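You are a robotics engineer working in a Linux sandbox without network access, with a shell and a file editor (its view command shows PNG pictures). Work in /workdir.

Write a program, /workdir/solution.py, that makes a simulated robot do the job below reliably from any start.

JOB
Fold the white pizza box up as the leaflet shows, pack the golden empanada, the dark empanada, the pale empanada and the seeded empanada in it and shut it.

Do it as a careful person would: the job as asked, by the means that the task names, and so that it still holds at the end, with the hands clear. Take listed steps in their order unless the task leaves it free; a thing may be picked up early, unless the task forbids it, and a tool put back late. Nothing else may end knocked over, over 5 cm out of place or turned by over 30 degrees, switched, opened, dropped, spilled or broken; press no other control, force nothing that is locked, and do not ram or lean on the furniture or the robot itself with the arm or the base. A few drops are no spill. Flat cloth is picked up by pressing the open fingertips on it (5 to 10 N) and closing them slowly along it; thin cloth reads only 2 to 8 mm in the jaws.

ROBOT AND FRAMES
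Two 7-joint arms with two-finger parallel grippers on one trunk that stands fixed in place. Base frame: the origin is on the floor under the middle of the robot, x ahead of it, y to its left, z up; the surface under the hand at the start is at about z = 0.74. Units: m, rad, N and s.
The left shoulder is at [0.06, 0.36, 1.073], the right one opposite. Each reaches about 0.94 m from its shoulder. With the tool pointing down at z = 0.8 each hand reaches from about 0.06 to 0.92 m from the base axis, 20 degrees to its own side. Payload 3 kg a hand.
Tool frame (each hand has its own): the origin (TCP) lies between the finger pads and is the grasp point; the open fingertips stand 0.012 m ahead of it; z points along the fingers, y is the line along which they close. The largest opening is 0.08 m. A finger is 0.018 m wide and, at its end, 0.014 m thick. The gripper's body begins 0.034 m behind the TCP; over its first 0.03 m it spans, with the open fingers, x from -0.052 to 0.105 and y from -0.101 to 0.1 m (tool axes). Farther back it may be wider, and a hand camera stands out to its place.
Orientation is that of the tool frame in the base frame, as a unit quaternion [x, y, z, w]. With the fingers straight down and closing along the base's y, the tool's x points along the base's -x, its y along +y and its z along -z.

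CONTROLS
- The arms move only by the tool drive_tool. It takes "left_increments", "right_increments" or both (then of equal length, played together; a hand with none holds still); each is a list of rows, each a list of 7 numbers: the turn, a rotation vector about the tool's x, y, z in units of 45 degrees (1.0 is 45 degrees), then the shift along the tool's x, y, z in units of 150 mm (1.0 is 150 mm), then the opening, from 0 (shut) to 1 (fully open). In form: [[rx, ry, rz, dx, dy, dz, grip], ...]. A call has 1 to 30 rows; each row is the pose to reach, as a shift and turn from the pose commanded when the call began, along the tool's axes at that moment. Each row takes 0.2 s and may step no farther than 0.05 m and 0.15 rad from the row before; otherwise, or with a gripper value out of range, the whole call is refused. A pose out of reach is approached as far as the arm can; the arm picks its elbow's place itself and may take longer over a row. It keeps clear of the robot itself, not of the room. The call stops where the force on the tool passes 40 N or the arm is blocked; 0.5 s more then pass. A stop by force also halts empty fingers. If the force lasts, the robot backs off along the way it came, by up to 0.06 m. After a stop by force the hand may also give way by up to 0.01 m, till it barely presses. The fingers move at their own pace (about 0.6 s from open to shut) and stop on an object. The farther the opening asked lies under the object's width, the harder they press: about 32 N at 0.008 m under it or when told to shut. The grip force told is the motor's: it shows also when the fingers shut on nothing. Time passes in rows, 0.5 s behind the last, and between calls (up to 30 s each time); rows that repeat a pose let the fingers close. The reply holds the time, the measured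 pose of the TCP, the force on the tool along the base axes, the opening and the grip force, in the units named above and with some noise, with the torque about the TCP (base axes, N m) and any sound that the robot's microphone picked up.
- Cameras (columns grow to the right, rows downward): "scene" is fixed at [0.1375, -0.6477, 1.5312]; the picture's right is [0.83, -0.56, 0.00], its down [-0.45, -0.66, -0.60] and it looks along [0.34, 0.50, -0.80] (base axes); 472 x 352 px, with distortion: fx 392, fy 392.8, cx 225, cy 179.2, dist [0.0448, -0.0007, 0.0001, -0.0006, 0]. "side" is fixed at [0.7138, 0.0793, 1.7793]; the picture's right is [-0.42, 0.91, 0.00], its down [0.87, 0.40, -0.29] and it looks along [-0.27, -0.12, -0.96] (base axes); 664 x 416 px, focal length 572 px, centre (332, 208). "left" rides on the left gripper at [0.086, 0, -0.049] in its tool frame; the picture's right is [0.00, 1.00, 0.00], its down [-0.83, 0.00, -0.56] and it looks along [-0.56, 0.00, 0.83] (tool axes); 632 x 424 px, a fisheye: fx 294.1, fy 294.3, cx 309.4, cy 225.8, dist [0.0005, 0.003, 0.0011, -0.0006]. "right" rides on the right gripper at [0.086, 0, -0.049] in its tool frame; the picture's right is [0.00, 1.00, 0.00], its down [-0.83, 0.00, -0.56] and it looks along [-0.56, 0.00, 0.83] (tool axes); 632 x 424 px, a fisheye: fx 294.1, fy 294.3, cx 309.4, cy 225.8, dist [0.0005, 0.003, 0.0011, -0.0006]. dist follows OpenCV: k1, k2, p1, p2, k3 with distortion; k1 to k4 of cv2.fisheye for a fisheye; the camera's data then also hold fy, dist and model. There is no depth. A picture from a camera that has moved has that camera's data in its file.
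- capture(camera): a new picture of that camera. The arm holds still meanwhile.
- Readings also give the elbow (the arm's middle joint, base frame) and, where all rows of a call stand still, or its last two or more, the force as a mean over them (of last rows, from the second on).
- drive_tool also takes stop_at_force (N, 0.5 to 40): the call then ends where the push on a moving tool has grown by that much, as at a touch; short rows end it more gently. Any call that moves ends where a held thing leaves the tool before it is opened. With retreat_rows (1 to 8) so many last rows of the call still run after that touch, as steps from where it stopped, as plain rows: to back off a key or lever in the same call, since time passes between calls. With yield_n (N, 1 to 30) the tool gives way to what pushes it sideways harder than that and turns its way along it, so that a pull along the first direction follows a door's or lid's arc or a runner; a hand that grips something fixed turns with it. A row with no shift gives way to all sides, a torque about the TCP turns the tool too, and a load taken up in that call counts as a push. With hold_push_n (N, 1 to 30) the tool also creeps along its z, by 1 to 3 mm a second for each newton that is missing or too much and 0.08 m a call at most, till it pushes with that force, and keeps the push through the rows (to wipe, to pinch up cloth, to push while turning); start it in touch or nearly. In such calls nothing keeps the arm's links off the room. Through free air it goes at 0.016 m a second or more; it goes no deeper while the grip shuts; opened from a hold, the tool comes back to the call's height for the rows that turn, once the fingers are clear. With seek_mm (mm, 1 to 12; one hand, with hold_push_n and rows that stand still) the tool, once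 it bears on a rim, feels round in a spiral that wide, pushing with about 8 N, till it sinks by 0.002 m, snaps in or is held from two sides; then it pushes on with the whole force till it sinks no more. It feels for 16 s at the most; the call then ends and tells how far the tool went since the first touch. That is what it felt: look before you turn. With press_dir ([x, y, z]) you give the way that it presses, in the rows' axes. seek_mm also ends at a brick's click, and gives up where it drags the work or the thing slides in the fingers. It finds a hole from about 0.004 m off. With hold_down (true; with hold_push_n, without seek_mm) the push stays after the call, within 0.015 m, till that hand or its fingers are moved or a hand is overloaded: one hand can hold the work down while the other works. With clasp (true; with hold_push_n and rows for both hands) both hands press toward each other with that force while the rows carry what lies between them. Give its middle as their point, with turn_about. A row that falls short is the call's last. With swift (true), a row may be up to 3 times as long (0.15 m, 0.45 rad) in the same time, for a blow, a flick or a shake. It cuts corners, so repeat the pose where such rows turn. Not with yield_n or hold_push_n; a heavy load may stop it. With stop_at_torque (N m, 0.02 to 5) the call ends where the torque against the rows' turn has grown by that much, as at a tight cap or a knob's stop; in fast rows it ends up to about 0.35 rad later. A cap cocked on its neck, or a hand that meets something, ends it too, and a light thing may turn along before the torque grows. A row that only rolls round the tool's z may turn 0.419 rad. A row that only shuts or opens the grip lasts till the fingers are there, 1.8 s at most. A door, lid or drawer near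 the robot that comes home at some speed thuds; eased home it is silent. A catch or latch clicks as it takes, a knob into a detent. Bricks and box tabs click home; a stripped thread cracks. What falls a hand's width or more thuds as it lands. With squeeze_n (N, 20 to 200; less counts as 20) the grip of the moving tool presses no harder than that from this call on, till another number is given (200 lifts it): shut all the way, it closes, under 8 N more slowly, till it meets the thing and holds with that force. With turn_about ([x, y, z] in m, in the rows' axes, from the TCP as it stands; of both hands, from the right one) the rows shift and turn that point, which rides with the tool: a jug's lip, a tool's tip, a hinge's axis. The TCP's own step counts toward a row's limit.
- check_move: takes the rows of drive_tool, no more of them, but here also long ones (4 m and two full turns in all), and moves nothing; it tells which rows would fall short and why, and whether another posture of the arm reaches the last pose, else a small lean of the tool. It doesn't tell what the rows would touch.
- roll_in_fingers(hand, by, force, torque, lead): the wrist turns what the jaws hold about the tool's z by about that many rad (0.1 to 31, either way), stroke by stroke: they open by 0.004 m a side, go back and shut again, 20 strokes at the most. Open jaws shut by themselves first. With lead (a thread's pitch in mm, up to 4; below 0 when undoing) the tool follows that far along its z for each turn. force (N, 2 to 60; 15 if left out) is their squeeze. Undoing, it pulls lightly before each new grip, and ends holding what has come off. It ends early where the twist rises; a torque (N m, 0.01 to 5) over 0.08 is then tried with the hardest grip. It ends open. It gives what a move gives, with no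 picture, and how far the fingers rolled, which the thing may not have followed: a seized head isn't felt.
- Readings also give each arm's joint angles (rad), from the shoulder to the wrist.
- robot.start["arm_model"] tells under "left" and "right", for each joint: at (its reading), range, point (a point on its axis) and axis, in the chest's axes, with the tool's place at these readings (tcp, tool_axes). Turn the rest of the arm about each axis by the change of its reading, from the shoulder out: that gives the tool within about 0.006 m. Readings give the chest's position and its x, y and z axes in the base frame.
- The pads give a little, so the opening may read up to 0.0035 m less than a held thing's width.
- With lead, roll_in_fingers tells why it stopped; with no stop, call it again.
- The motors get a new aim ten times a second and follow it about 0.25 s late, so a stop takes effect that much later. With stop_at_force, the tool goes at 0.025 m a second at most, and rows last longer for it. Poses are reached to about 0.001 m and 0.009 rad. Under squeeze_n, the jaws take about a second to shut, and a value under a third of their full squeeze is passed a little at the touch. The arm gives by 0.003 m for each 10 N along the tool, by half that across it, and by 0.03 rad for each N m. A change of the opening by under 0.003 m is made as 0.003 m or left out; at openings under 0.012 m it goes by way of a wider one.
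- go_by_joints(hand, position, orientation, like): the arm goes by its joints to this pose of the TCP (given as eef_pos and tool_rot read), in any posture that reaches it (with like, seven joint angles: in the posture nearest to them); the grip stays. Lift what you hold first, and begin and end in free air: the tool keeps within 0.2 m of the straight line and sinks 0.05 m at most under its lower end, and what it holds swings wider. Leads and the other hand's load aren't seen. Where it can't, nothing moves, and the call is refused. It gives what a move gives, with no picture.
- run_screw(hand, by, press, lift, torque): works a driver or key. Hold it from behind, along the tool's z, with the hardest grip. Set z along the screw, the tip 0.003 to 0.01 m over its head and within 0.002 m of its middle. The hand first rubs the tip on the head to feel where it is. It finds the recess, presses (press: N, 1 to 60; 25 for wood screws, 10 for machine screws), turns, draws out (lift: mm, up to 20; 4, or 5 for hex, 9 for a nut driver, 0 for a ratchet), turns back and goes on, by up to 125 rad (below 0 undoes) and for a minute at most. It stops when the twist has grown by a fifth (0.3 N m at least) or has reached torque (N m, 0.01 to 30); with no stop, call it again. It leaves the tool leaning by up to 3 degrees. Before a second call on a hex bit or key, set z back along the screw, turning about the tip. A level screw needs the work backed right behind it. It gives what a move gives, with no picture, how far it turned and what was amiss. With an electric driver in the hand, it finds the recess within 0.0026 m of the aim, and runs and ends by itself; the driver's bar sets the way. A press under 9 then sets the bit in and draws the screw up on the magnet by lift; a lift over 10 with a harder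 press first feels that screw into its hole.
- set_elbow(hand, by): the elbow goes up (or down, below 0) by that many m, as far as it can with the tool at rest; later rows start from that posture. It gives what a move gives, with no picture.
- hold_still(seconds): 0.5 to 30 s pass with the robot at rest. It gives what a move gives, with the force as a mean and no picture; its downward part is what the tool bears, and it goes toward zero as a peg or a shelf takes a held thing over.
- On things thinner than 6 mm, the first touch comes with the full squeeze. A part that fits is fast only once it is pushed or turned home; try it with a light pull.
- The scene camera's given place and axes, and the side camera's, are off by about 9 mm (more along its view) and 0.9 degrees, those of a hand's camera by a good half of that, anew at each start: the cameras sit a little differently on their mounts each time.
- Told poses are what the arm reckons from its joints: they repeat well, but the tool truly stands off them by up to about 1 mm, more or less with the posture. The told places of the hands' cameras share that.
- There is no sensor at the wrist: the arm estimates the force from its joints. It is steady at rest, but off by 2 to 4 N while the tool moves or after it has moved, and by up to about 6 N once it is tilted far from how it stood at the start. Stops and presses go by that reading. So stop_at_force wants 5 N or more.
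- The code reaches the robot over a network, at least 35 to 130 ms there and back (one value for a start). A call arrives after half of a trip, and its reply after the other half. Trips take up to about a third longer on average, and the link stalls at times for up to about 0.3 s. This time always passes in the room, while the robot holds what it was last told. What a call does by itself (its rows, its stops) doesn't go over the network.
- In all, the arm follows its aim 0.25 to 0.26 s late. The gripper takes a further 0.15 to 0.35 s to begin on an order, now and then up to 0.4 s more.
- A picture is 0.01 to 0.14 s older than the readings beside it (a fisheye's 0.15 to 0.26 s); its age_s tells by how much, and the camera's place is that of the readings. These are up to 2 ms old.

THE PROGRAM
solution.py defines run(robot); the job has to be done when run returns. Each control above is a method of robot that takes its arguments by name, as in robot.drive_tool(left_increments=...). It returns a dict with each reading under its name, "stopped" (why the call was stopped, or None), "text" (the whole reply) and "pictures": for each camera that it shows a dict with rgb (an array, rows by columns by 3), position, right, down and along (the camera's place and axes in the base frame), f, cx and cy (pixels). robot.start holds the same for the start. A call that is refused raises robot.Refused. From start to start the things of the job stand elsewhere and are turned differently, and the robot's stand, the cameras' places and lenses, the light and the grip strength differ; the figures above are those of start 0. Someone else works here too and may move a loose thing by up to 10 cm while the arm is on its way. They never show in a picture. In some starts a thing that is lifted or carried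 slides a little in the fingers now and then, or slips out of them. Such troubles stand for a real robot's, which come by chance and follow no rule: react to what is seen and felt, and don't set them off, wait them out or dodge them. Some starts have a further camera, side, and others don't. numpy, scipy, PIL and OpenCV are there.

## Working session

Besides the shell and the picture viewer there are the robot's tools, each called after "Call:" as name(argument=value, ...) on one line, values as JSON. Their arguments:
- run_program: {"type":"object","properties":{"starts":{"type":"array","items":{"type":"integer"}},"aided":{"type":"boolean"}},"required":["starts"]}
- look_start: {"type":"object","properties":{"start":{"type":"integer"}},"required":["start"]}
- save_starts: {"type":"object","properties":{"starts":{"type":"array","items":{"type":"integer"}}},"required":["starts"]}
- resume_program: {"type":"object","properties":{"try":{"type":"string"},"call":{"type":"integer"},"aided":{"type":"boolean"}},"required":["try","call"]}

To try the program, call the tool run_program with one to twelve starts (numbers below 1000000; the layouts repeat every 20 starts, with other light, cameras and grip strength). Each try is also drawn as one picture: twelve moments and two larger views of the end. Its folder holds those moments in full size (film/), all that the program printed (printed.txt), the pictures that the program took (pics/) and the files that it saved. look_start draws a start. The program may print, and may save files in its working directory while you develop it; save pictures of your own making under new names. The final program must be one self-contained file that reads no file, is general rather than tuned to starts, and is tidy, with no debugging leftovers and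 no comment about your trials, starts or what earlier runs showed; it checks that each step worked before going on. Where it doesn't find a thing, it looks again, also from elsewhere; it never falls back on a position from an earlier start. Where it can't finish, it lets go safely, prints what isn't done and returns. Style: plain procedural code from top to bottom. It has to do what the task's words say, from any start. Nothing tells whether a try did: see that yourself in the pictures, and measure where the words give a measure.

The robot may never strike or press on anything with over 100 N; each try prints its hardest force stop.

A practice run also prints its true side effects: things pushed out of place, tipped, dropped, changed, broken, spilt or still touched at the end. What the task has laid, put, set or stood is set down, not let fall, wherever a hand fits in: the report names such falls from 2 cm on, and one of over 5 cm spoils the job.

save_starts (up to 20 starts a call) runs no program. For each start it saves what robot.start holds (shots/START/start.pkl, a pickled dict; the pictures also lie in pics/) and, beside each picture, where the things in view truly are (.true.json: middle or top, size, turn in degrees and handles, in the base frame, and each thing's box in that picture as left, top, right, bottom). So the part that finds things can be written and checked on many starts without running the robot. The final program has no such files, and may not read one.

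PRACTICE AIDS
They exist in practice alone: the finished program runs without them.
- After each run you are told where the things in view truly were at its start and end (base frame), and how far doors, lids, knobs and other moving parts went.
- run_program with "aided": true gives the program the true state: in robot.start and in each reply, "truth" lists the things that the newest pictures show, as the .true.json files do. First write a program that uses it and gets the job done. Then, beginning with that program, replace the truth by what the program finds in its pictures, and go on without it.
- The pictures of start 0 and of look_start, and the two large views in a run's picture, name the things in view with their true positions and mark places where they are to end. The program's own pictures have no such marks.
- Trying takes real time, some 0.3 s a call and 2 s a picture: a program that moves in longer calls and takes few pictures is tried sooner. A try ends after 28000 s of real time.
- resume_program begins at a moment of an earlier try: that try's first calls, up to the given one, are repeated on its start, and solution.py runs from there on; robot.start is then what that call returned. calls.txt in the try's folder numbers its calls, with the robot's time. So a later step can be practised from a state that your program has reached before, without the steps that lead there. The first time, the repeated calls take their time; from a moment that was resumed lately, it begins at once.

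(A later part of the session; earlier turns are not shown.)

```bash
cd /workdir; cat src/a_head.py src/b_move.py src/c_model.py
```

```text
"""Fold the pizza box as the leaflet shows, pack the four empanadas and shut the lid.

Lengths are in m and angles in degrees. The box frame lies on the table under the middle of the
box's floor: Y runs toward the lid, X toward the side wall that is to face the robot.
"""
from contextlib import suppress
from types import SimpleNamespace

import cv2
import numpy as np
from scipy.optimize import least_squares
from scipy.spatial.transform import Rotation

TABLE = 0.74
CARD = 0.003
WALL_TOP = 0.055
SPRING_BACK = 0.565
X, Y, Z = np.eye(3)
HANDS = ('left', 'right')
SHOULDER = {'left': np.array([0.06, 0.36]), 'right': np.array([0.06, -0.36])}
PARK = {'left': np.array([0.40, 0.36, 1.04]), 'right': np.array([0.44, -0.55, 1.04])}
RESTING_JOINTS = [0, -0.5, 0, 2.6, 0, 1, 0]
CAMERA = np.array([0.086, 0, -0.049])
TIP = 0.012
FINGER = 0.014
HALF_FINGER = 0.009
OPEN = 0.08
STIFFNESS = 2700
STAND_EDGE = 0.163
LEAFLET_WIDTH = 0.42
LEAFLET_SLOPE = 1.37
BOARD_TOP = 0.014
BOARD = np.array([(x * 0.08, y * 0.13, BOARD_TOP) for x, y in ((1, 1), (-1, 1), (-1, -1), (1, -1))])

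S = SimpleNamespace()


class Trouble(Exception):
    """A step did not go as planned."""


# ---------------------------------------------------------------- frames and motion

def turn(axis, degrees):
    return cv2.Rodrigues(np.asarray(axis, float) * np.radians(degrees))[0]


def wrap(degrees):
    return (degrees + 180) % 360 - 180


def heading(vector):
    return np.degrees(np.arctan2(vector[1], vector[0]))


def posture(yaw=0, pitch=0, roll=0):
    """Fingers down, the camera toward yaw; pitch leans the hand toward its camera, roll toward its y."""
    return turn(Z, yaw) @ np.diag([1.0, -1, -1]) @ turn(Y, -pitch) @ turn(X, roll)


def box_axes():
    return turn(Z, S.box[2])


def to_base(point):
    return np.array([S.box[0], S.box[1], TABLE]) + np.asarray(point, float) @ box_axes().T


def to_box(point):
    return (np.asarray(point, float) - [S.box[0], S.box[1], TABLE]) @ box_axes()


def on_box(point, rotation, contact=(0, 0, TIP), opening=None):
    """The tool pose that brings a point of the tool to a point of the box."""
    rotation = box_axes() @ rotation
    return to_base(point) - rotation @ contact, rotation, opening


def tool(hand):
    return np.array(S.reply[hand + '_eef_pos']), Rotation.from_quat(S.reply[hand + '_tool_rot']).as_matrix()


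def tool_point(hand, contact):
    position, rotation = tool(hand)
    return to_box(position + rotation @ contact)


def force(hand):
    return np.array(S.reply[hand + '_ft_force']) @ box_axes()


def wait(seconds):
    S.reply = S.robot.hold_still(seconds=seconds)
    S.clicks += S.reply['text'].count('click')


def fill_in(paths, step):
    """Rows for each hand that run through its poses (position, rotation, opening) in step with the other."""
    rows = {hand: [S.aim[hand]] for hand in paths}
    for poses in zip(*paths.values()):
        legs = {}
        for hand, pose in zip(paths, poses):
            start = rows[hand][-1]
            end = [old if new is None else new for old, new in zip(start, pose)]
            legs[hand] = start, end, Rotation.from_matrix(start[1].T @ end[1]).as_rotvec()
        count = max(max(np.linalg.norm(end[0] - start[0]) / step, np.linalg.norm(spin) / 0.14)
                    for start, end, spin in legs.values())
        count = max(1, int(np.ceil(count - 1e-6)))
        for hand, (start, end, spin) in legs.items():
            rows[hand] += [(start[0] + (end[0] - start[0]) * share,
                            start[1] @ Rotation.from_rotvec(spin * share).as_matrix(), end[2])
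                           for share in np.arange(1, count + 1) / count]
    return {hand: poses[1:] for hand, poses in rows.items()}


def increment(origin, pose):
    spin = Rotation.from_matrix(origin[1].T @ pose[1]).as_rotvec() / np.radians(45)
    shift = (pose[0] - origin[0]) @ origin[1] / 0.15
    return [float(value) for value in (*spin, *shift, np.clip(pose[2] / OPEN, 0, 1))]


def drive(paths, step=0.04, **options):
    """Move the hands through their poses; None in a pose keeps that part. Returns why it stopped, if it did."""
    rows = fill_in(paths, step)
    for first in range(0, len(next(iter(rows.values()))), 30):
        part = {hand: poses[first:first + 30] for hand, poses in rows.items()}
        S.reply = S.robot.drive_tool(**options, **{
            hand + '_increments': [increment(S.aim[hand], pose) for pose in poses] for hand, poses in part.items()})
        S.clicks += S.reply['text'].count('click')
        for hand, poses in part.items():
            short = S.reply['stopped'] or hand + ' hand out of reach' in S.reply['text']
            S.aim[hand] = (*tool(hand), poses[-1][2]) if short else poses[-1]
        if S.reply['stopped']:
            return S.reply['stopped']
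    return None


def move(hand, *poses, step=0.04, **options):
    stopped = drive({hand: poses}, step, **options)
    if stopped:
        raise Trouble(f'the {hand} hand was stopped: {stopped}')


def follow(hand, poses):
    """A move with card lying loose between the pads: where it comes off one, the call ends, and the move goes on."""
    while poses and (stopped := drive({hand: poses})):
        if 'left the tool' not in stopped:
            raise Trouble(f'the {hand} hand was stopped: {stopped}')
        poses = poses[1 + np.argmin([np.linalg.norm(pose[0] - tool(hand)[0]) for pose in poses]):]


def shifted(hand, offset):
    """The hand's aim, shifted along the box's axes."""
    return S.aim[hand][0] + box_axes() @ offset, None, None


def grip(hand, opening):
    drive({hand: [(None, None, opening)]})


def reach(hand, *poses, step=0.04, **options):
    """A move through free air that has to arrive."""
    goal = fill_in({hand: poses}, 1)[hand][-1]
    for _ in range(3):
        move(hand, *poses, step=step, **options)
        position, rotation = tool(hand)
        if (np.linalg.norm(position - goal[0]) < 0.0025
                and Rotation.from_matrix(rotation.T @ goal[1]).magnitude() < 0.025):
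            return
        wait(0.5)
        S.aim[hand], poses = (*tool(hand), goal[2]), (goal,)
    raise Trouble(f'the {hand} hand does not reach its place')


def wrist_angle(hand, position, rotation):
    """The camera's heading, counted on the side of the wrist's dead zone that the wrist can turn through."""
    side = 1 if hand == 'left' else -1
    radial = heading(position[:2] - SHOULDER[hand])
    return radial + side * ((side * (heading(rotation[:, 0]) - radial) + 42) % 360 - 42)


def rise(hand, height):
    """Straight up, till the fingertips are that high over the table."""
    for _ in range(3):
        position, rotation = tool(hand)
        if np.linalg.norm(S.aim[hand][0] - position) > 0.02:
            S.aim[hand] = position, rotation, S.aim[hand][2]
        top = np.array([*S.aim[hand][0][:2], TABLE + height + TIP])
        if position[2] > top[2] - 0.003 or not drive({hand: [(top, None, None)]}):
            return
    raise Trouble(f'the {hand} hand does not come free')


def fly(hand, pose, height=0.13):
    """Up, across and down to a pose; the wrist turns the way that its range allows."""
    rise(hand, height)
    start, end = S.aim[hand], np.array([*pose[0][:2], max(pose[0][2], TABLE + height + TIP)])
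    first, last = wrist_angle(hand, *start[:2]), wrist_angle(hand, end, pose[1])
    lean = Rotation.from_matrix(start[1].T @ turn(Z, first - last) @ pose[1]).as_rotvec()
    path = [(start[0] + (end - start[0]) * share,
             turn(Z, (last - first) * share) @ start[1] @ Rotation.from_rotvec(lean * share).as_matrix(), pose[2])
            for share in (0.25, 0.5, 0.75, 1, 1)]
    reach(hand, *path, pose)


def park(hand, height=0.13):
    """To the hand's parking place. An elbow that has swung out is raised first, and the joints are unwound there."""
    rise(hand, height)
    way, elbow = tool(hand)[0][:2] - SHOULDER[hand], S.reply[hand + '_elbow'][:2] - SHOULDER[hand]
    if abs(np.linalg.det([way, elbow])) > 0.13 * np.linalg.norm(way):
        S.reply = S.robot.set_elbow(hand=hand, by=0.3)
        S.aim[hand] = (*tool(hand), S.aim[hand][2])
    with suppress(Trouble):
        fly(hand, (PARK[hand], posture(180), None), height)
    with suppress(S.robot.Refused):
        S.reply = S.robot.go_by_joints(hand=hand, position=PARK[hand].tolist(), orientation=[0, 1, 0, 0], like=RESTING_JOINTS)
        S.aim[hand] = (*(tool(hand) if S.reply['stopped'] else (PARK[hand], posture(180))), S.aim[hand][2])
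    if np.linalg.norm(tool(hand)[0] - PARK[hand]) > 0.05:
        raise Trouble(f'the {hand} hand does not get out of the way')


def viewpoint(place, height, yaw=180, pitch=-22):
    """The tool pose that holds the hand's camera that high over a place on the table."""
    rotation = posture(yaw, pitch)
    return np.array([place[0], place[1], TABLE + height]) - rotation @ CAMERA, rotation, OPEN


# ---------------------------------------------------------------- the box's shape

def both_halves(half):
    return half + [(-x, y) for x, y in half[::-1]]


def cut_out():
    """Each panel of the flat blank: what it hangs on, its crease (a point, the way across it), its outline."""
    panels = {
        'floor': (None, (0, 0), (0, 0), both_halves([(0.1015, -0.0916), (0.1015, 0.0916)])),
        'front': ('floor', (0, -0.0916), (0, -1), both_halves([(0.1025, -0.1426), (0.1025, -0.0916)])),
        'top': ('front', (0, -0.1426), (0, -1), both_halves([(0.099, -0.1494), (0.099, -0.1426)])),
        'inner': ('top', (0, -0.1494), (0, -1), both_halves([
            (0.039, -0.1977), (0.039, -0.2003), (0.072, -0.2003), (0.072, -0.1977), (0.0955, -0.1977), (0.0985, -0.1494)])),
        'back': ('floor', (0, 0.0916), (0, 1), both_halves([(0.101, 0.0916), (0.101, 0.1425)])),
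        'lid': ('back', (0, 0.1425), (0, 1), both_halves([(0.097, 0.1425), (0.097, 0.3155)])),
        'flap': ('lid', (0, 0.3155), (0, 1), both_halves([(0.0918, 0.3155), (0.0803, 0.359)]))}
    wall = [(0.1015, -0.088), (0.1523, -0.088), (0.1523, 0.088), (0.1015, 0.088)]
    ear = [(0.1045, 0.088), (0.1503, 0.088), (0.1503, 0.1285), (0.1405, 0.1475), (0.1045, 0.1475)]
    wing = [(0.097, 0.1497), (0.113, 0.156), (0.1255, 0.170), (0.1397, 0.1965), (0.1397, 0.2925), (0.097, 0.3085)]
    for side, s in SIDES.items():
        panels[side + ' wall'] = 'floor', (s * 0.1015, 0), (s, 0), [(s * x, y) for x, y in wall]
        panels[side + ' wing'] = 'lid', (s * 0.097, 0), (s, 0), [(s * x, y) for x, y in wing]
        for end, e in ENDS.items():
            panels[f'{side} {end} ear'] = side + ' wall', (0, e * 0.088), (0, e), [(s * x, e * y) for x, y in ear]
    return {name: SimpleNamespace(parent=parent, crease=np.array([*crease, CARD / 2]), out=np.array([*out, 0.0]),
                                  outline=np.array([(*corner, CARD / 2) for corner in outline]))
            for name, (parent, crease, out, outline) in panels.items()}


SIDES = {'near': 1, 'far': -1}
ENDS = {'front': -1, 'back': 1}
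PANELS = cut_out()
NUMBER = {name: number for number, name in enumerate(PANELS)}


def folded(angles):
    """The turns and the shifts that take the panels from the flat blank to where these crease angles put them."""
    places = {None: (np.eye(3), np.zeros(3))}
    for name, panel in PANELS.items():
        rotation, shift = places[panel.parent]
        bend = turn((panel.out[1], -panel.out[0], 0), angles[name])
        places[name] = rotation @ bend, shift + rotation @ (panel.crease - bend @ panel.crease)
    return [np.array(column[1:]) for column in zip(*places.values())]


def on_panels(places, numbers, points):
    """Where points of the flat blank, each on the panel of that number, lie in the folded box."""
    return np.einsum('nij,nj->ni', places[0][numbers], points) + places[1][numbers]


def sides_of(outline):
    """Start, end and outward direction of each side of an outline, but for the tiny ones."""
    for start, end in zip(outline, np.roll(outline, -1, axis=0)):
        if np.linalg.norm(end - start) > 0.005:
            out = np.cross(end - start, Z) / np.linalg.norm(end - start)
            yield start, end, out * np.sign(out @ (start - outline.mean(0)))


def edge_pieces():
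    """The flat blank's slots, cut edges and creases in short pieces. A crease's piece names two panels."""
    pieces = [(0, 0, np.array([s * x, -0.0841 - e * 0.0026, CARD / 2]), X * 0.007, Y * e)
              for s in (-1, 1) for x in (0.047, 0.065) for e in (-1, 1)]
    for name, panel in PANELS.items():
        hinged = [other for other in PANELS.values() if other.parent == name or other is panel and panel.parent]
        for start, end, out in sides_of(panel.outline):
            along = [other for other in hinged if np.abs((np.array([start, end]) - other.crease) @ other.out).max() < 1e-4]
            if not along or along[0] is panel:
                count = max(1, round(np.linalg.norm(end - start) / 0.018))
                pieces += [(NUMBER[name], NUMBER[panel.parent if along else name], start + (end - start) * (k + 0.5) / count,
                            (end - start) * 0.4 / count, out) for k in range(count)]
    return SimpleNamespace(**dict(zip(('panels', 'beyond', 'middles', 'halves', 'outs'), map(np.array, zip(*pieces)))))


EDGES = edge_pieces()
BOUNDS = np.array([np.resize([(*out, -out @ start) for start, _, out in sides_of(panel.outline)], (10, 4))
                   for panel in PANELS.values()])
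```

```bash
cd /workdir; cat src/d_see.py src/e_plan.py src/f_look.py
```

```text
# ---------------------------------------------------------------- pictures

def take_in(hand, picture):
    gray = np.log(cv2.GaussianBlur(picture['rgb'].astype(np.float32).mean(2), (0, 0), 0.7) + 12)
    brown = np.log(cv2.GaussianBlur(picture['rgb'].astype(np.float32), (0, 0), 0.7) + 12) @ np.float32([1, 0, -1])
    return SimpleNamespace(hand=hand, rgb=picture['rgb'], gray=gray, brown=brown, position=np.array(picture['position']),
                           axes=np.array([picture[key] for key in ('right', 'down', 'along')]).T,
                           focus=np.array([picture['f'], picture['fy']]), dist=picture['dist'],
                           centre=np.array([picture['cx'], picture['cy']]))


def snap(hand):
    wait(0.5)
    return take_in(hand, S.robot.capture(camera=hand)['pictures'][hand])


def camera(view):
    """The camera's place and axes, with the measured error of its mount."""
    mount = S.mount[view.hand]
    return view.position + view.axes @ mount[:3], view.axes @ Rotation.from_rotvec(mount[3:]).as_matrix()


def project(view, points):
    position, axes = camera(view)
    rays = (points - position) @ axes
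    radius = np.hypot(rays[..., 0], rays[..., 1]) + 1e-12
    angle = np.arctan2(radius, rays[..., 2])
    bent = angle * np.polyval([*view.dist[::-1], 1], angle ** 2)
    return view.centre + view.focus * rays[..., :2] * (bent / radius)[..., None]


def in_picture(view, pixels):
    """Inside the lens's circle and clear of the hand's own fingers."""
    u, v = np.moveaxis((pixels - view.centre) / view.focus, -1, 0)
    fingers = v > np.where(np.abs(u) < 0.33, 0.55, 0.25)
    return (np.hypot(u, v) < 1.02) & ~fingers & (pixels.min(-1) > 4)


def sample(image, pixels):
    pixels = pixels.astype(np.float32)
    flat = cv2.remap(image, pixels.reshape(len(pixels), -1, 2), None, cv2.INTER_LINEAR, borderMode=cv2.BORDER_REPLICATE)
    return flat.reshape(pixels.shape[:-1] + image.shape[2:])


def from_above(view, image, corner, size, cell, height):
    """The picture laid out on a level plane: rows run along the base's x, columns along its y."""
    rows, columns = np.mgrid[:size[0], :size[1]]
    pixels = project(view, np.dstack([corner[0] + rows * cell, corner[1] + columns * cell, rows * 0 + TABLE + height]))
    return sample(image, pixels), in_picture(view, pixels)


def hidden(points, eye, places):
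    """Which points of the box's frame a panel hides from the eye."""
    rotations, shifts = places[0], places[1][:, None]
    near, far = (points - shifts) @ rotations - Z * CARD / 2, (eye - shifts) @ rotations - Z * CARD / 2
    share = near[..., 2] / (near[..., 2] - far[..., 2] + 1e-12)
    crossing = near + (far - near) * share[..., None]
    inside = (crossing @ BOUNDS[..., :3].transpose(0, 2, 1) + BOUNDS[:, None, :, 3]).max(2) < 0.001
    return (inside & (share < 1) & (share * np.linalg.norm(eye - points, axis=1) > 0.001)).any(0)


def edges_seen(view, angles, without=()):
    """The pieces of edge that the camera sees: cut edges, brown where it looks at the cut, and creases that turn away."""
    places, eye = folded(angles), to_box(camera(view)[0])
    rotations = places[0][EDGES.panels]
    rays = np.einsum('nji,nj->ni', rotations, eye - places[1][EDGES.panels]) - EDGES.middles
    ranges = np.linalg.norm(rays, axis=1)
    facing = np.sign(np.einsum('ni,ni->n', places[0][:, :, 2], eye - places[1]) - CARD / 2)
    rims = np.cross(rays, EDGES.halves)
    rims *= (np.sign((rims * EDGES.outs).sum(1)) / np.linalg.norm(rims, axis=1))[:, None]
    cut = EDGES.panels == EDGES.beyond
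    brown = cut & ((rays * EDGES.outs).sum(1) > 0.4 * ranges)
    flat = EDGES.middles + np.where(cut[:, None], Z * (facing[EDGES.panels] * ~brown)[:, None], rims) * CARD / 2
    points = on_panels(places, EDGES.panels, flat)
    keep = cut | (facing[EDGES.panels] != facing[EDGES.beyond]) & (points[:, 2] > 0.02)
    halves, outs = (np.einsum('nij,nj->ni', rotations, ways) for ways in (EDGES.halves, EDGES.outs))
    keep &= (outs[:, 2] > -0.7) & ~np.isin(EDGES.panels, [NUMBER[name] for name in without])
    keep[keep] = ~hidden(points[keep], eye, places) & in_picture(view, project(view, to_base(points[keep])))
    return SimpleNamespace(panels=EDGES.panels[keep], flat=flat[keep], points=points[keep], halves=halves[keep],
                           outs=outs[keep], brown=brown[keep], units=np.maximum(0.3 / ranges[keep], 1))


def steps_across(view, seen, span):
    """How clearly each piece of edge shows, as a brown, fluted line or as a fall in brightness, at each offset from its place.

    Offsets count in pixels, but in millimetres or so for what is near."""
    pixels, ends, beyond = project(view, to_base(seen.points + [0 * seen.halves, seen.halves, seen.outs * 0.001]))
    along = ends - pixels
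    across = along[:, ::-1] * [1, -1] / (np.linalg.norm(along, axis=1)[:, None] + 1e-9)
    across *= (np.where(((beyond - pixels) * across).sum(1) < 0, -1, 1) * seen.units)[:, None]
    offsets = np.arange(-span - 3, span + 3.1, 0.5)
    grid = (pixels[:, None, None] + along[:, None, None] * np.linspace(-1, 1, 9)[:, None, None]
            + across[:, None, None] * offsets[:, None])
    shades = sample(view.gray, grid)
    gray, cut = shades.mean(1), 0.6 * sample(view.brown, grid).mean(1) + 0.5 * np.abs(np.diff(shades, 2, 1)).mean(1)
    lines = cut[:, 6:-6] - np.maximum(cut[:, :-12], cut[:, 12:])
    return pixels, across, offsets[6:-6], np.where(seen.brown[:, None], lines, gray[:, 4:-8] - gray[:, 8:-4])


def find_steps(view, seen, span):
    """Where each piece of edge shows in the picture, the measure of a miss across it, and how much that can be trusted."""
    pixels, across, offsets, falls = steps_across(view, seen, span)
    peaks = (falls[:, 1:-1] >= falls[:, :-2]) & (falls[:, 1:-1] > falls[:, 2:])
    merit = np.where(peaks, np.minimum(falls[:, 1:-1], 0.15), 0) / (1 + (offsets[1:-1] / span) ** 2)
    best = merit.argmax(1) + 1
    before, peak, after = (falls[np.arange(len(best)), best + k] for k in (-1, 0, 1))
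    offset = offsets[best] + 0.25 * np.clip((before - after) / (before - 2 * peak + after - 1e-9), -2, 2)
    return (pixels + across * offset[:, None], across / seen.units[:, None] ** 2,
            np.clip((peak - 0.015) / 0.04, 0, 1) * (merit.max(1) > 0))


def support(view, angles, span):
    """For each piece of edge that would be seen with these crease angles, how clearly the picture has it (0 to 1)."""
    seen = edges_seen(view, angles)
    return np.clip((steps_across(view, seen, span)[3].max(1) - 0.02) / 0.05, 0, 1) if len(seen.points) else np.zeros(1)


def fit_box(views, spans, creases=(), mounts=(), without=()):
    """Fit the box's place, the creases named and the mounts of the cameras named. Returns the share of edges that fit."""
    def apply(values):
        S.box = values[:3].copy()
        S.angles.update(zip(creases, values[3:]))
        S.mount.update(zip(mounts, values[3 + len(creases):].reshape(-1, 6).copy()))

    def misses(values):
        apply(values)
        places = folded(S.angles)
        return np.concatenate([
            ((project(view, to_base(on_panels(places, seen.panels, seen.flat))) - pixels) * across).sum(1) * trust
            for view, seen, (pixels, across, trust) in found] + [(values - first) / leeway])

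    first = values = np.concatenate([S.box, [S.angles[name] for name in creases], *(S.mount[hand] for hand in mounts)])
    leeway = np.concatenate([(0.1, 0.1, 50), [12] * len(creases), np.repeat([0.01, 0.02] * len(mounts), 3)])
    for span in spans:
        found = [(view, seen, find_steps(view, seen, span))
                 for view in views for seen in [edges_seen(view, S.angles, without)] if len(seen.points)]
        if not found:
            return 0
        fit = least_squares(misses, values, loss='cauchy', f_scale=span / 6, x_scale='jac', ftol=1e-4)
        apply(values := fit.x)
    trust = np.concatenate([steps[2] for _, _, steps in found])
    return np.mean((trust > 0.3) & (np.abs(fit.fun[:len(trust)]) < 1.2 * trust))


def search(view, points, outs, low, high, yaws, cell=0.004):
    """The place (x, y, yaw) between low and high where a shape's edges fit the picture best, bright side in."""
    margin = int(np.linalg.norm(points[:, :2], axis=1).max() / cell) + 2
    count = ((np.asarray(high) - low) / cell).astype(int) + 1
    levels, level_of = np.unique(np.round((points[:, 2] - CARD) / 0.012), return_inverse=True)
    maps = []
    for level in levels:
        gray, seen = from_above(view, view.gray, np.asarray(low) - margin * cell, 2 * (count + 2 * margin),
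                                cell / 2, CARD + level * 0.012)
        slope = np.dstack(np.gradient(cv2.GaussianBlur(gray, (0, 0), 1)))
        slope *= (seen / (np.linalg.norm(slope, axis=2) + 0.012))[..., None]
        falls = np.array([cv2.blur(cv2.dilate(np.maximum(-slope @ turn(Z, way)[:2, 0], 0) ** 3, np.ones((5, 5))), (3, 3))
                          for way in range(0, 360, 15)])[:, ::2, ::2]
        maps.append(falls - falls.mean(0))
    best = -np.inf, None
    for yaw in yaws:
        cells = np.round(points @ turn(Z, yaw)[:2].T / cell).astype(int) + margin
        ways = np.round((heading(outs.T) + yaw) / 15).astype(int) % 24
        score = sum(maps[level][way, row:row + count[0], column:column + count[1]]
                    for level, way, (row, column) in zip(level_of, ways, cells)) / len(points)
        if score.max() > best[0]:
            best = score.max(), np.array([*(low + cell * np.array(np.unravel_index(score.argmax(), score.shape))), yaw])
    return best


def along_sides(sides):
    """Points and outward directions along straight edges, each given as start, end and outward direction."""
    return (np.concatenate([np.linspace(start, end, 14)[1:-1] for start, end, _ in sides]),
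            np.repeat([out for _, _, out in sides], 12, axis=0))


def find_leaflet(view):
    """The middle and the heading of the leaflet's foot; its own x runs up the slope."""
    foot, slope = Y * LEAFLET_WIDTH / 2, np.array([0.12, 0, 0.12 * LEAFLET_SLOPE])
    shape = along_sides([(-foot, foot, -X), (-foot, foot, -X), (foot, foot + slope, Y), (-foot, slope - foot, -Y)])
    return search(view, *shape, (0.5, -0.55), (0.98, 0.15), range(-40, 41, 2))


def find_board(view):
    points, outs = along_sides(list(sides_of(BOARD)))
    return search(view, points, -outs, (0.25, -0.1), (0.85, 0.55), range(0, 180, 3))


def find_table_edge(view):
    """How far ahead the table begins: from there on the picture is grey."""
    colour, seen = from_above(view, view.rgb.astype(np.float32), (0.12, -0.7), (190, 450), 0.002, 0)
    ratio = colour / np.median(colour[160:][seen[160:]], axis=0)
    grey = (ratio.min(2) > 0.55) & (ratio.min(2) > 0.85 * ratio.max(2))
    bare = np.nonzero((grey & seen).sum(1) < 0.5 * seen.sum(1))[0]
    return 0.12 + 0.002 * (bare[-1] + 1) if len(bare) else 0.12


def beyond_rim(points):
    """How far points, given in an empanada's own frame, lie outside its outline."""
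    x, y = points[..., 0], points[..., 1]
    return np.maximum((np.hypot(x / 0.0435, (y + 0.022) / 0.047) - 1) * 0.045, -0.022 - y)


def half_moon(yaw, cell):
    """An empanada's outline as a filter: its inside counts for, a band around it against."""
    beyond = beyond_rim(np.dstack(np.mgrid[-40:41, -40:41] * cell) @ turn(Z, yaw)[:2, :2])
    inside = np.clip(0.5 - beyond / cell, 0, 1)
    band = np.clip(0.5 - (beyond - 0.005) / cell, 0, 1) - inside
    return (inside / inside.sum() - band / band.sum()).astype(np.float32)


def find_empanadas(view, middle, extent, height=0.02):
    """The empanadas within that extent of a place: where each lies (x, y, yaw), its tint and how speckled it is."""
    cell = 0.0015
    count = int(2 * (extent + 0.06) / cell)
    corner = np.asarray(middle[:2]) - count * cell / 2
    colour, seen = from_above(view, view.rgb.astype(np.float32), corner, (count, count), cell, height)
    pixels = view.rgb[40:260, 120:-120].reshape(-1, 3).astype(float)
    neutral = pixels[pixels.min(1) > np.maximum(0.76 * pixels.max(1), 0.3 * np.percentile(pixels, 90))]
    white = np.median(neutral / neutral.mean(1)[:, None], axis=0) * np.percentile(neutral.mean(1), 35)
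    red, _, blue = np.moveaxis(colour / white, -1, 0)
    pastry = np.clip((red - blue - 0.5 * np.maximum(1.15 - red, 0) - 0.06) / 0.08, 0, 1)
    seen[corner[0] + cell * np.arange(count) < S.table_edge] = False
    pastry = np.where(seen, pastry, 0.5).astype(np.float32)
    yaws = np.arange(0, 360, 4)
    scores = np.array([cv2.filter2D(pastry, -1, half_moon(yaw, cell), borderType=cv2.BORDER_CONSTANT) for yaw in yaws])
    found = []
    while scores.max() > 0.5 and len(found) < 6:
        turned, row, column = np.unravel_index(scores.argmax(), scores.shape)
        place = np.array([*(corner + cell * np.array([row, column])), yaws[turned]])
        spot = np.dstack([*np.mgrid[-0.02:0.02:0.001, -0.014:0.01:0.001], np.full((40, 24), TABLE + height + 0.012)])
        spot = project(view, spot @ turn(Z, place[2]).T + [*place[:2], 0])
        crust, shade = np.median(sample(view.rgb, spot) / white, axis=(0, 1)), sample(view.gray, spot)
        found.append(SimpleNamespace(place=place, tint=crust[1] / crust[0], score=scores.max(),
                                     specks=np.percentile(cv2.medianBlur(shade, 5) - shade, 98)))
        scores[:, np.hypot(*(np.mgrid[:count, :count] - np.array([row, column])[:, None, None])) < 0.04 / cell] = 0
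    return found


# ---------------------------------------------------------------- where to work

def stage(low, best, high, hands, borne, then=None):
    """Where the arms can do a step (x, y, yaw), how far the hands stick out, and what the table has to bear."""
    return SimpleNamespace(low=np.array(low), best=np.array(best), high=np.array(high), then=then,
                           hands=np.array(hands, float), borne=np.array([(*point, 0) for point in borne]))


STAGES = {
    'near wall': stage((0.40, -0.30, 140), (0.49, -0.20, 152), (0.58, -0.10, 162),
                       [(0.19, 0, 0)], [(0.145, 0), (0.04, 0.12)], 'far wall'),
    'far wall': stage((0.40, -0.30, 140), (0.49, -0.20, 152), (0.58, -0.10, 162),
                      [(-0.19, 0, 0), (-0.275, -0.03, 0.047), (-0.275, 0.03, 0.047)], [(0.08, 0), (0.04, 0.2)]),
    'near ears': stage((0.49, -0.30, 176), (0.52, -0.23, 182), (0.56, -0.12, 190),
                       [(0, -0.24, 0.06)], [(0.1, -0.09), (0.1, 0.09)], 'far ears'),
    'far ears': stage((0.42, -0.29, 170), (0.50, -0.23, 180), (0.54, -0.12, 186),
                      [(x, s * y, 0.062) for x, y in ((-0.213, 0.08), (-0.225, 0.125)) for s in (-1, 1)] + [(0, -0.24, 0.06)],
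                      [(0.1, -0.09), (0.1, 0.09)], 'front'),
    'front': stage((0.42, -0.37, 166), (0.49, -0.27, 180), (0.56, -0.15, 190),
                   [(0, -0.28, 0), (-0.03, -0.34, 0.04), (0.03, -0.34, 0.04)],
                   [(0.07, -0.09), (0.07, 0.09), (0, -0.2)]),
    'near wing': stage((0.48, -0.16, 140), (0.54, -0.07, 154), (0.61, 0.02, 164),
                       [(0.175, 0.215, 0), (0.185, 0.215, 0.03)], [(0.135, 0.215)], 'far wing'),
    'far wing': stage((0.48, -0.16, 140), (0.54, -0.07, 154), (0.61, 0.02, 164),
                      [(-0.175, 0.215, 0), (-0.262, 0.185, 0.047), (-0.262, 0.245, 0.047)], [(0.07, 0.215)]),
    'lid': stage((0.44, -0.17, 178), (0.50, -0.08, 184), (0.56, 0.0, 192),
                 [(0, 0.48, 0), (-0.2, 0.26, 0.07), (0, -0.11, 0)],
                 [(0.1, -0.09), (0.1, 0.09), (0.04, 0.35)])}


def in_frame(points, place):
    return (points - [place[0], place[1], 0]) @ turn(Z, place[2])


def cramp(xs, ys, yaw, points, borne):
    """For each x and y of the box: how far its points lack room, and how far the borne ones lack the table."""
    origins = np.stack(np.meshgrid(xs, ys, [0], indexing='ij'), -1)
    points, borne = origins + points @ turn(Z, yaw).T, origins + borne @ turn(Z, yaw).T
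    u, v, z = np.moveaxis(in_frame(points, S.leaflet), -1, 0)
    leaflet = np.maximum((z - u * LEAFLET_SLOPE) / np.hypot(1, LEAFLET_SLOPE), np.abs(v) - LEAFLET_WIDTH / 2)
    u, v, z = np.moveaxis(in_frame(points, S.board), -1, 0)
    board = np.maximum(np.maximum(np.abs(u) - BOARD[0, 0], np.abs(v) - BOARD[0, 1]), z - 0.035)
    stand = np.maximum(points[..., 0] - STAND_EDGE, z - 0.02)
    return sum(weight * np.maximum(wanted - room.min(-1), 0) for weight, wanted, room in (
        (3, 0.016, leaflet), (2, 0.018, board), (1, 0.008, stand), (1, 0.015, borne[..., 0] - S.table_edge)))


def card_points():
    corners = [(NUMBER[name], corner) for name, panel in PANELS.items() for corner in panel.outline]
    return on_panels(folded(S.angles), *map(np.array, zip(*corners, *zip(EDGES.panels[::2], EDGES.middles[::2]))))


def place_for(name):
    """Where the box should lie for a step, and if it can be for the next one; None if it does as well where it is."""
    def lack(step, xs, ys, yaws):
        return np.dstack([cramp(xs, ys, yaw, np.vstack([card, step.hands]), step.borne) for yaw in yaws])

    step, card = STAGES[name], card_points()
    grid = [np.arange(low, high + 1e-6, pace) for low, high, pace in zip(step.low, step.high, (0.005, 0.01, 2))]
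    places, lacks = np.stack(np.meshgrid(*grid, indexing='ij'), -1), lack(step, *grid)
    cost = 300 * lacks + (((places - step.best) / (step.high - step.low)) ** 2).sum(-1)
    best = np.argmin(cost + 30 * lack(STAGES[step.then], *grid) if step.then else cost)
    here, slack = np.array([*S.box[:2], S.box[2] % 360]), np.array([0.006, 0.01, 2.5])
    if (np.all((here > step.low - slack) & (here < step.high + slack))
            and lack(step, *here[:, None]).item() < lacks.flat[best] + 0.014):
        return None
    return places.reshape(-1, 3)[best]


def way_to(goal):
    """Places from here to the goal that keep the card off the other things."""
    points, borne = card_points(), np.array([(0.0, 0, 0)])
    change = np.array([*(goal - S.box)[:2], wrap(goal[2] - S.box[2])])
    count = int(max(np.linalg.norm(change[:2]) / 0.03, abs(change[2]) / 7.5)) + 1
    detours = np.arange(-0.12, 0.121, 0.004)
    way, last = [S.box.copy()], np.zeros(2)
    for k in range(1, count):
        x, y, yaw = S.box + change * k / count
        cost = cramp(x + detours, y + detours, yaw, points, borne) + 0.5 * (detours[:, None] ** 2 + detours ** 2)
        cost += 1.5 * ((detours[:, None] - last[0]) ** 2 + (detours - last[1]) ** 2)
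        last = detours[list(np.unravel_index(cost.argmin(), cost.shape))]
        way.append(np.array([x + last[0], y + last[1], yaw]))
    return np.array(way + [S.box + change])


# ---------------------------------------------------------------- looking

WORK_AREA = (0.3, -0.5), (0.75, 0.15)
LOOK_OVER = {'front': -0.03, 'near wing': 0.16, 'far wing': 0.16, 'flap': 0.24}
FRONT_STANDS = [(front, *curl) for front in range(0, 93, 3)
                for curl in ((0, 0), (10, 10), (25, 25), (40, 45), (55, 60), (70, 80), (96, 63), (78, 101))]
LID_STANDS = [(back, 0) for back in range(0, 93, 2)] + [(back, lid) for back in range(34, 91, 4) for lid in range(2, 93, 3)]
SURVEY = {'right': (((0.44, -0.22), 0.42, 180, -22), ((0.45, -0.22), 0.42, 180, 0), ((0.46, -0.42), 0.33, 180, -22),
                    ((0.48, -0.22), 0.33, 270, -15), ((0.48, -0.18), 0.33, 100, -15), ((0.46, 0.02), 0.33, 180, -22)),
          'left': (((0.50, 0.22), 0.42, 180, -22), ((0.46, -0.10), 0.40, 180, -22),
                   ((0.48, -0.10), 0.33, 80, -15), ((0.44, -0.22), 0.33, 225, -10))}


def ceiling():
    """How high the fingertips have to be to pass over the box."""
    return max(0.12, card_points()[:, 2].max() + 0.075)


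def view_from(hand, place, height, yaw=180, pitch=-22):
    with suppress(Trouble):
        fly(hand, viewpoint(place, height, yaw, pitch), ceiling())
    return snap(hand)


def survey():
    """Find the table's edge, the leaflet, the board and the flat blank, and measure on it how the cameras sit."""
    for _ in range(3):
        views = {}
        for hand, places in SURVEY.items():
            park(other(hand), 0.26)
            views[hand] = [view_from(hand, *place) for place in places]
        park('left', 0.26)
        S.mount = {hand: np.zeros(6) for hand in HANDS}
        cut = EDGES.panels == EDGES.beyond
        _, S.box = max((search(view, EDGES.middles[cut] + Z * CARD / 2, EDGES.outs[cut], *WORK_AREA, range(0, 360, 2))
                        for view in (views['right'][0], views['left'][1])), key=lambda hit: hit[0])
        if fit_box(views['right'] + views['left'], (12, 8, 5, 3, 3), mounts=HANDS) > 0.8:
            break
    else:
        raise Trouble('the flat box is not to be found')
    S.table_edge = find_table_edge(views['right'][0])
    _, S.leaflet = max(map(find_leaflet, (views['right'][1], views['left'][1])), key=lambda hit: hit[0])
    _, S.board = max(map(find_board, views['left'][:2]), key=lambda hit: hit[0])


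def choose_angles(views, names, choices, span):
    """Set these creases to the choice that the pictures bear out best."""
    def merit(choice):
        return sum((support(view, {**S.angles, **dict(zip(names, choice))}, span) - 0.4).sum() for view in views)

    S.angles.update(zip(names, max(choices, key=merit)))


def hanging_on(name):
    """A panel and all that hang on it."""
    return [name] + [panel for child in PANELS if PANELS[child].parent == name for panel in hanging_on(child)] if name else []


def measure(views, loose):
    """Fit the box's place and creases to the pictures; the loose panel may stand anyhow. Returns the share that fits."""
    moving = hanging_on(loose)
    fit_box(views, (12, 8, 5), without=moving)
    if loose == 'back':
        moving = ['back', 'lid']
        choose_angles(views, moving, LID_STANDS, 5)
        choose_angles(views, moving, [(back, lid) for back in S.angles['back'] + np.arange(-4, 4.1)
                                      for lid in S.angles['lid'] + np.arange(-4, 4.1) if back + lid < 183], 2)
    else:
        if loose == 'front':
            choose_angles(views, moving, FRONT_STANDS, 3)
        for name in moving:
            choose_angles(views, [name], np.arange(-30 if 'ear' in name else 0, 115, 1.5)[:, None], 1)
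    return fit_box(views, (4, 3, 2), [name for name in PANELS if name in moving or S.angles[name] and name not in S.fast])


def seek_box(view, loose):
    """Search the whole picture for the box as it is folded now."""
    seen = edges_seen(view, S.angles, hanging_on(loose))
    level = np.abs(seen.halves[:, 2]) < 0.002
    away = np.where(seen.outs[:, 2:] > 0.7, seen.points - to_box(view.position), seen.outs)
    outs = np.cross(seen.halves, Z)
    outs *= np.sign((outs * away).sum(1))[:, None]
    S.box = search(view, seen.points[level], outs[level], *WORK_AREA, S.box[2] + np.arange(-70, 71, 2))[1]


def look(loose=None, hand='right'):
    """Measure from above where the box lies and how its creases stand; if it is not where it should be, seek it."""
    for again in range(6):
        box, angles = S.box.copy(), dict(S.angles)
        over = to_base(Y * (LOOK_OVER.get(loose, 0.06) if hand == 'right' else 0))
        height, yaw = max(0.32 + 0.02 * again, ceiling() + 0.12), 90 + (S.box[2] + 90) % 180
        views = [view_from(hand, over, height, yaw)]
        if loose:
            views.append(view_from(hand, over + turn(Z, yaw) @ (0.14, -0.06, 0), height, yaw, -5))
        if measure(views, loose) > 0.7 - 0.02 * again:
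            return views[0]
        S.box, S.angles = box, angles
        seek_box(view_from(hand, (0.48, -0.15), 0.5) if again % 2 else views[0], loose)
    raise Trouble('the box is not to be found')


def check_box(hand):
    """See from close by that the box has not moved, unless a look from above has just found it there again."""
    box, views = S.box.copy(), [snap(hand)]
    if len(edges_seen(views[0], S.angles).points) < 20:
        views.append(snap(other(hand)))
    before = np.concatenate([support(view, S.angles, 3) for view in views]).mean()
    after = fit_box(views, (8, 5, 3))
    shift, S.box = np.linalg.norm((S.box - box)[:2]), box
    if (before < 0.45 or shift > 0.006 and after > before + 0.1) and np.linalg.norm(box[:2] - S.doubted) > 0.003:
        S.doubted = box[:2]
        raise Trouble('the box has moved')


def attempt(action, loose=None):
    """Try an action, take the hands away and see what has come of it."""
    try:
        action()
    except Trouble as trouble:
        print(trouble)
    let_go()
    look(loose)


def bring_to(stage):
    """Slide the box to where the arms can do that step."""
    for _ in range(9):
        goal = place_for(stage)
        if goal is None:
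            return
        attempt(lambda: slide(way_to(goal)))
    raise Trouble(f'the box does not get to its place for the {stage}')
```

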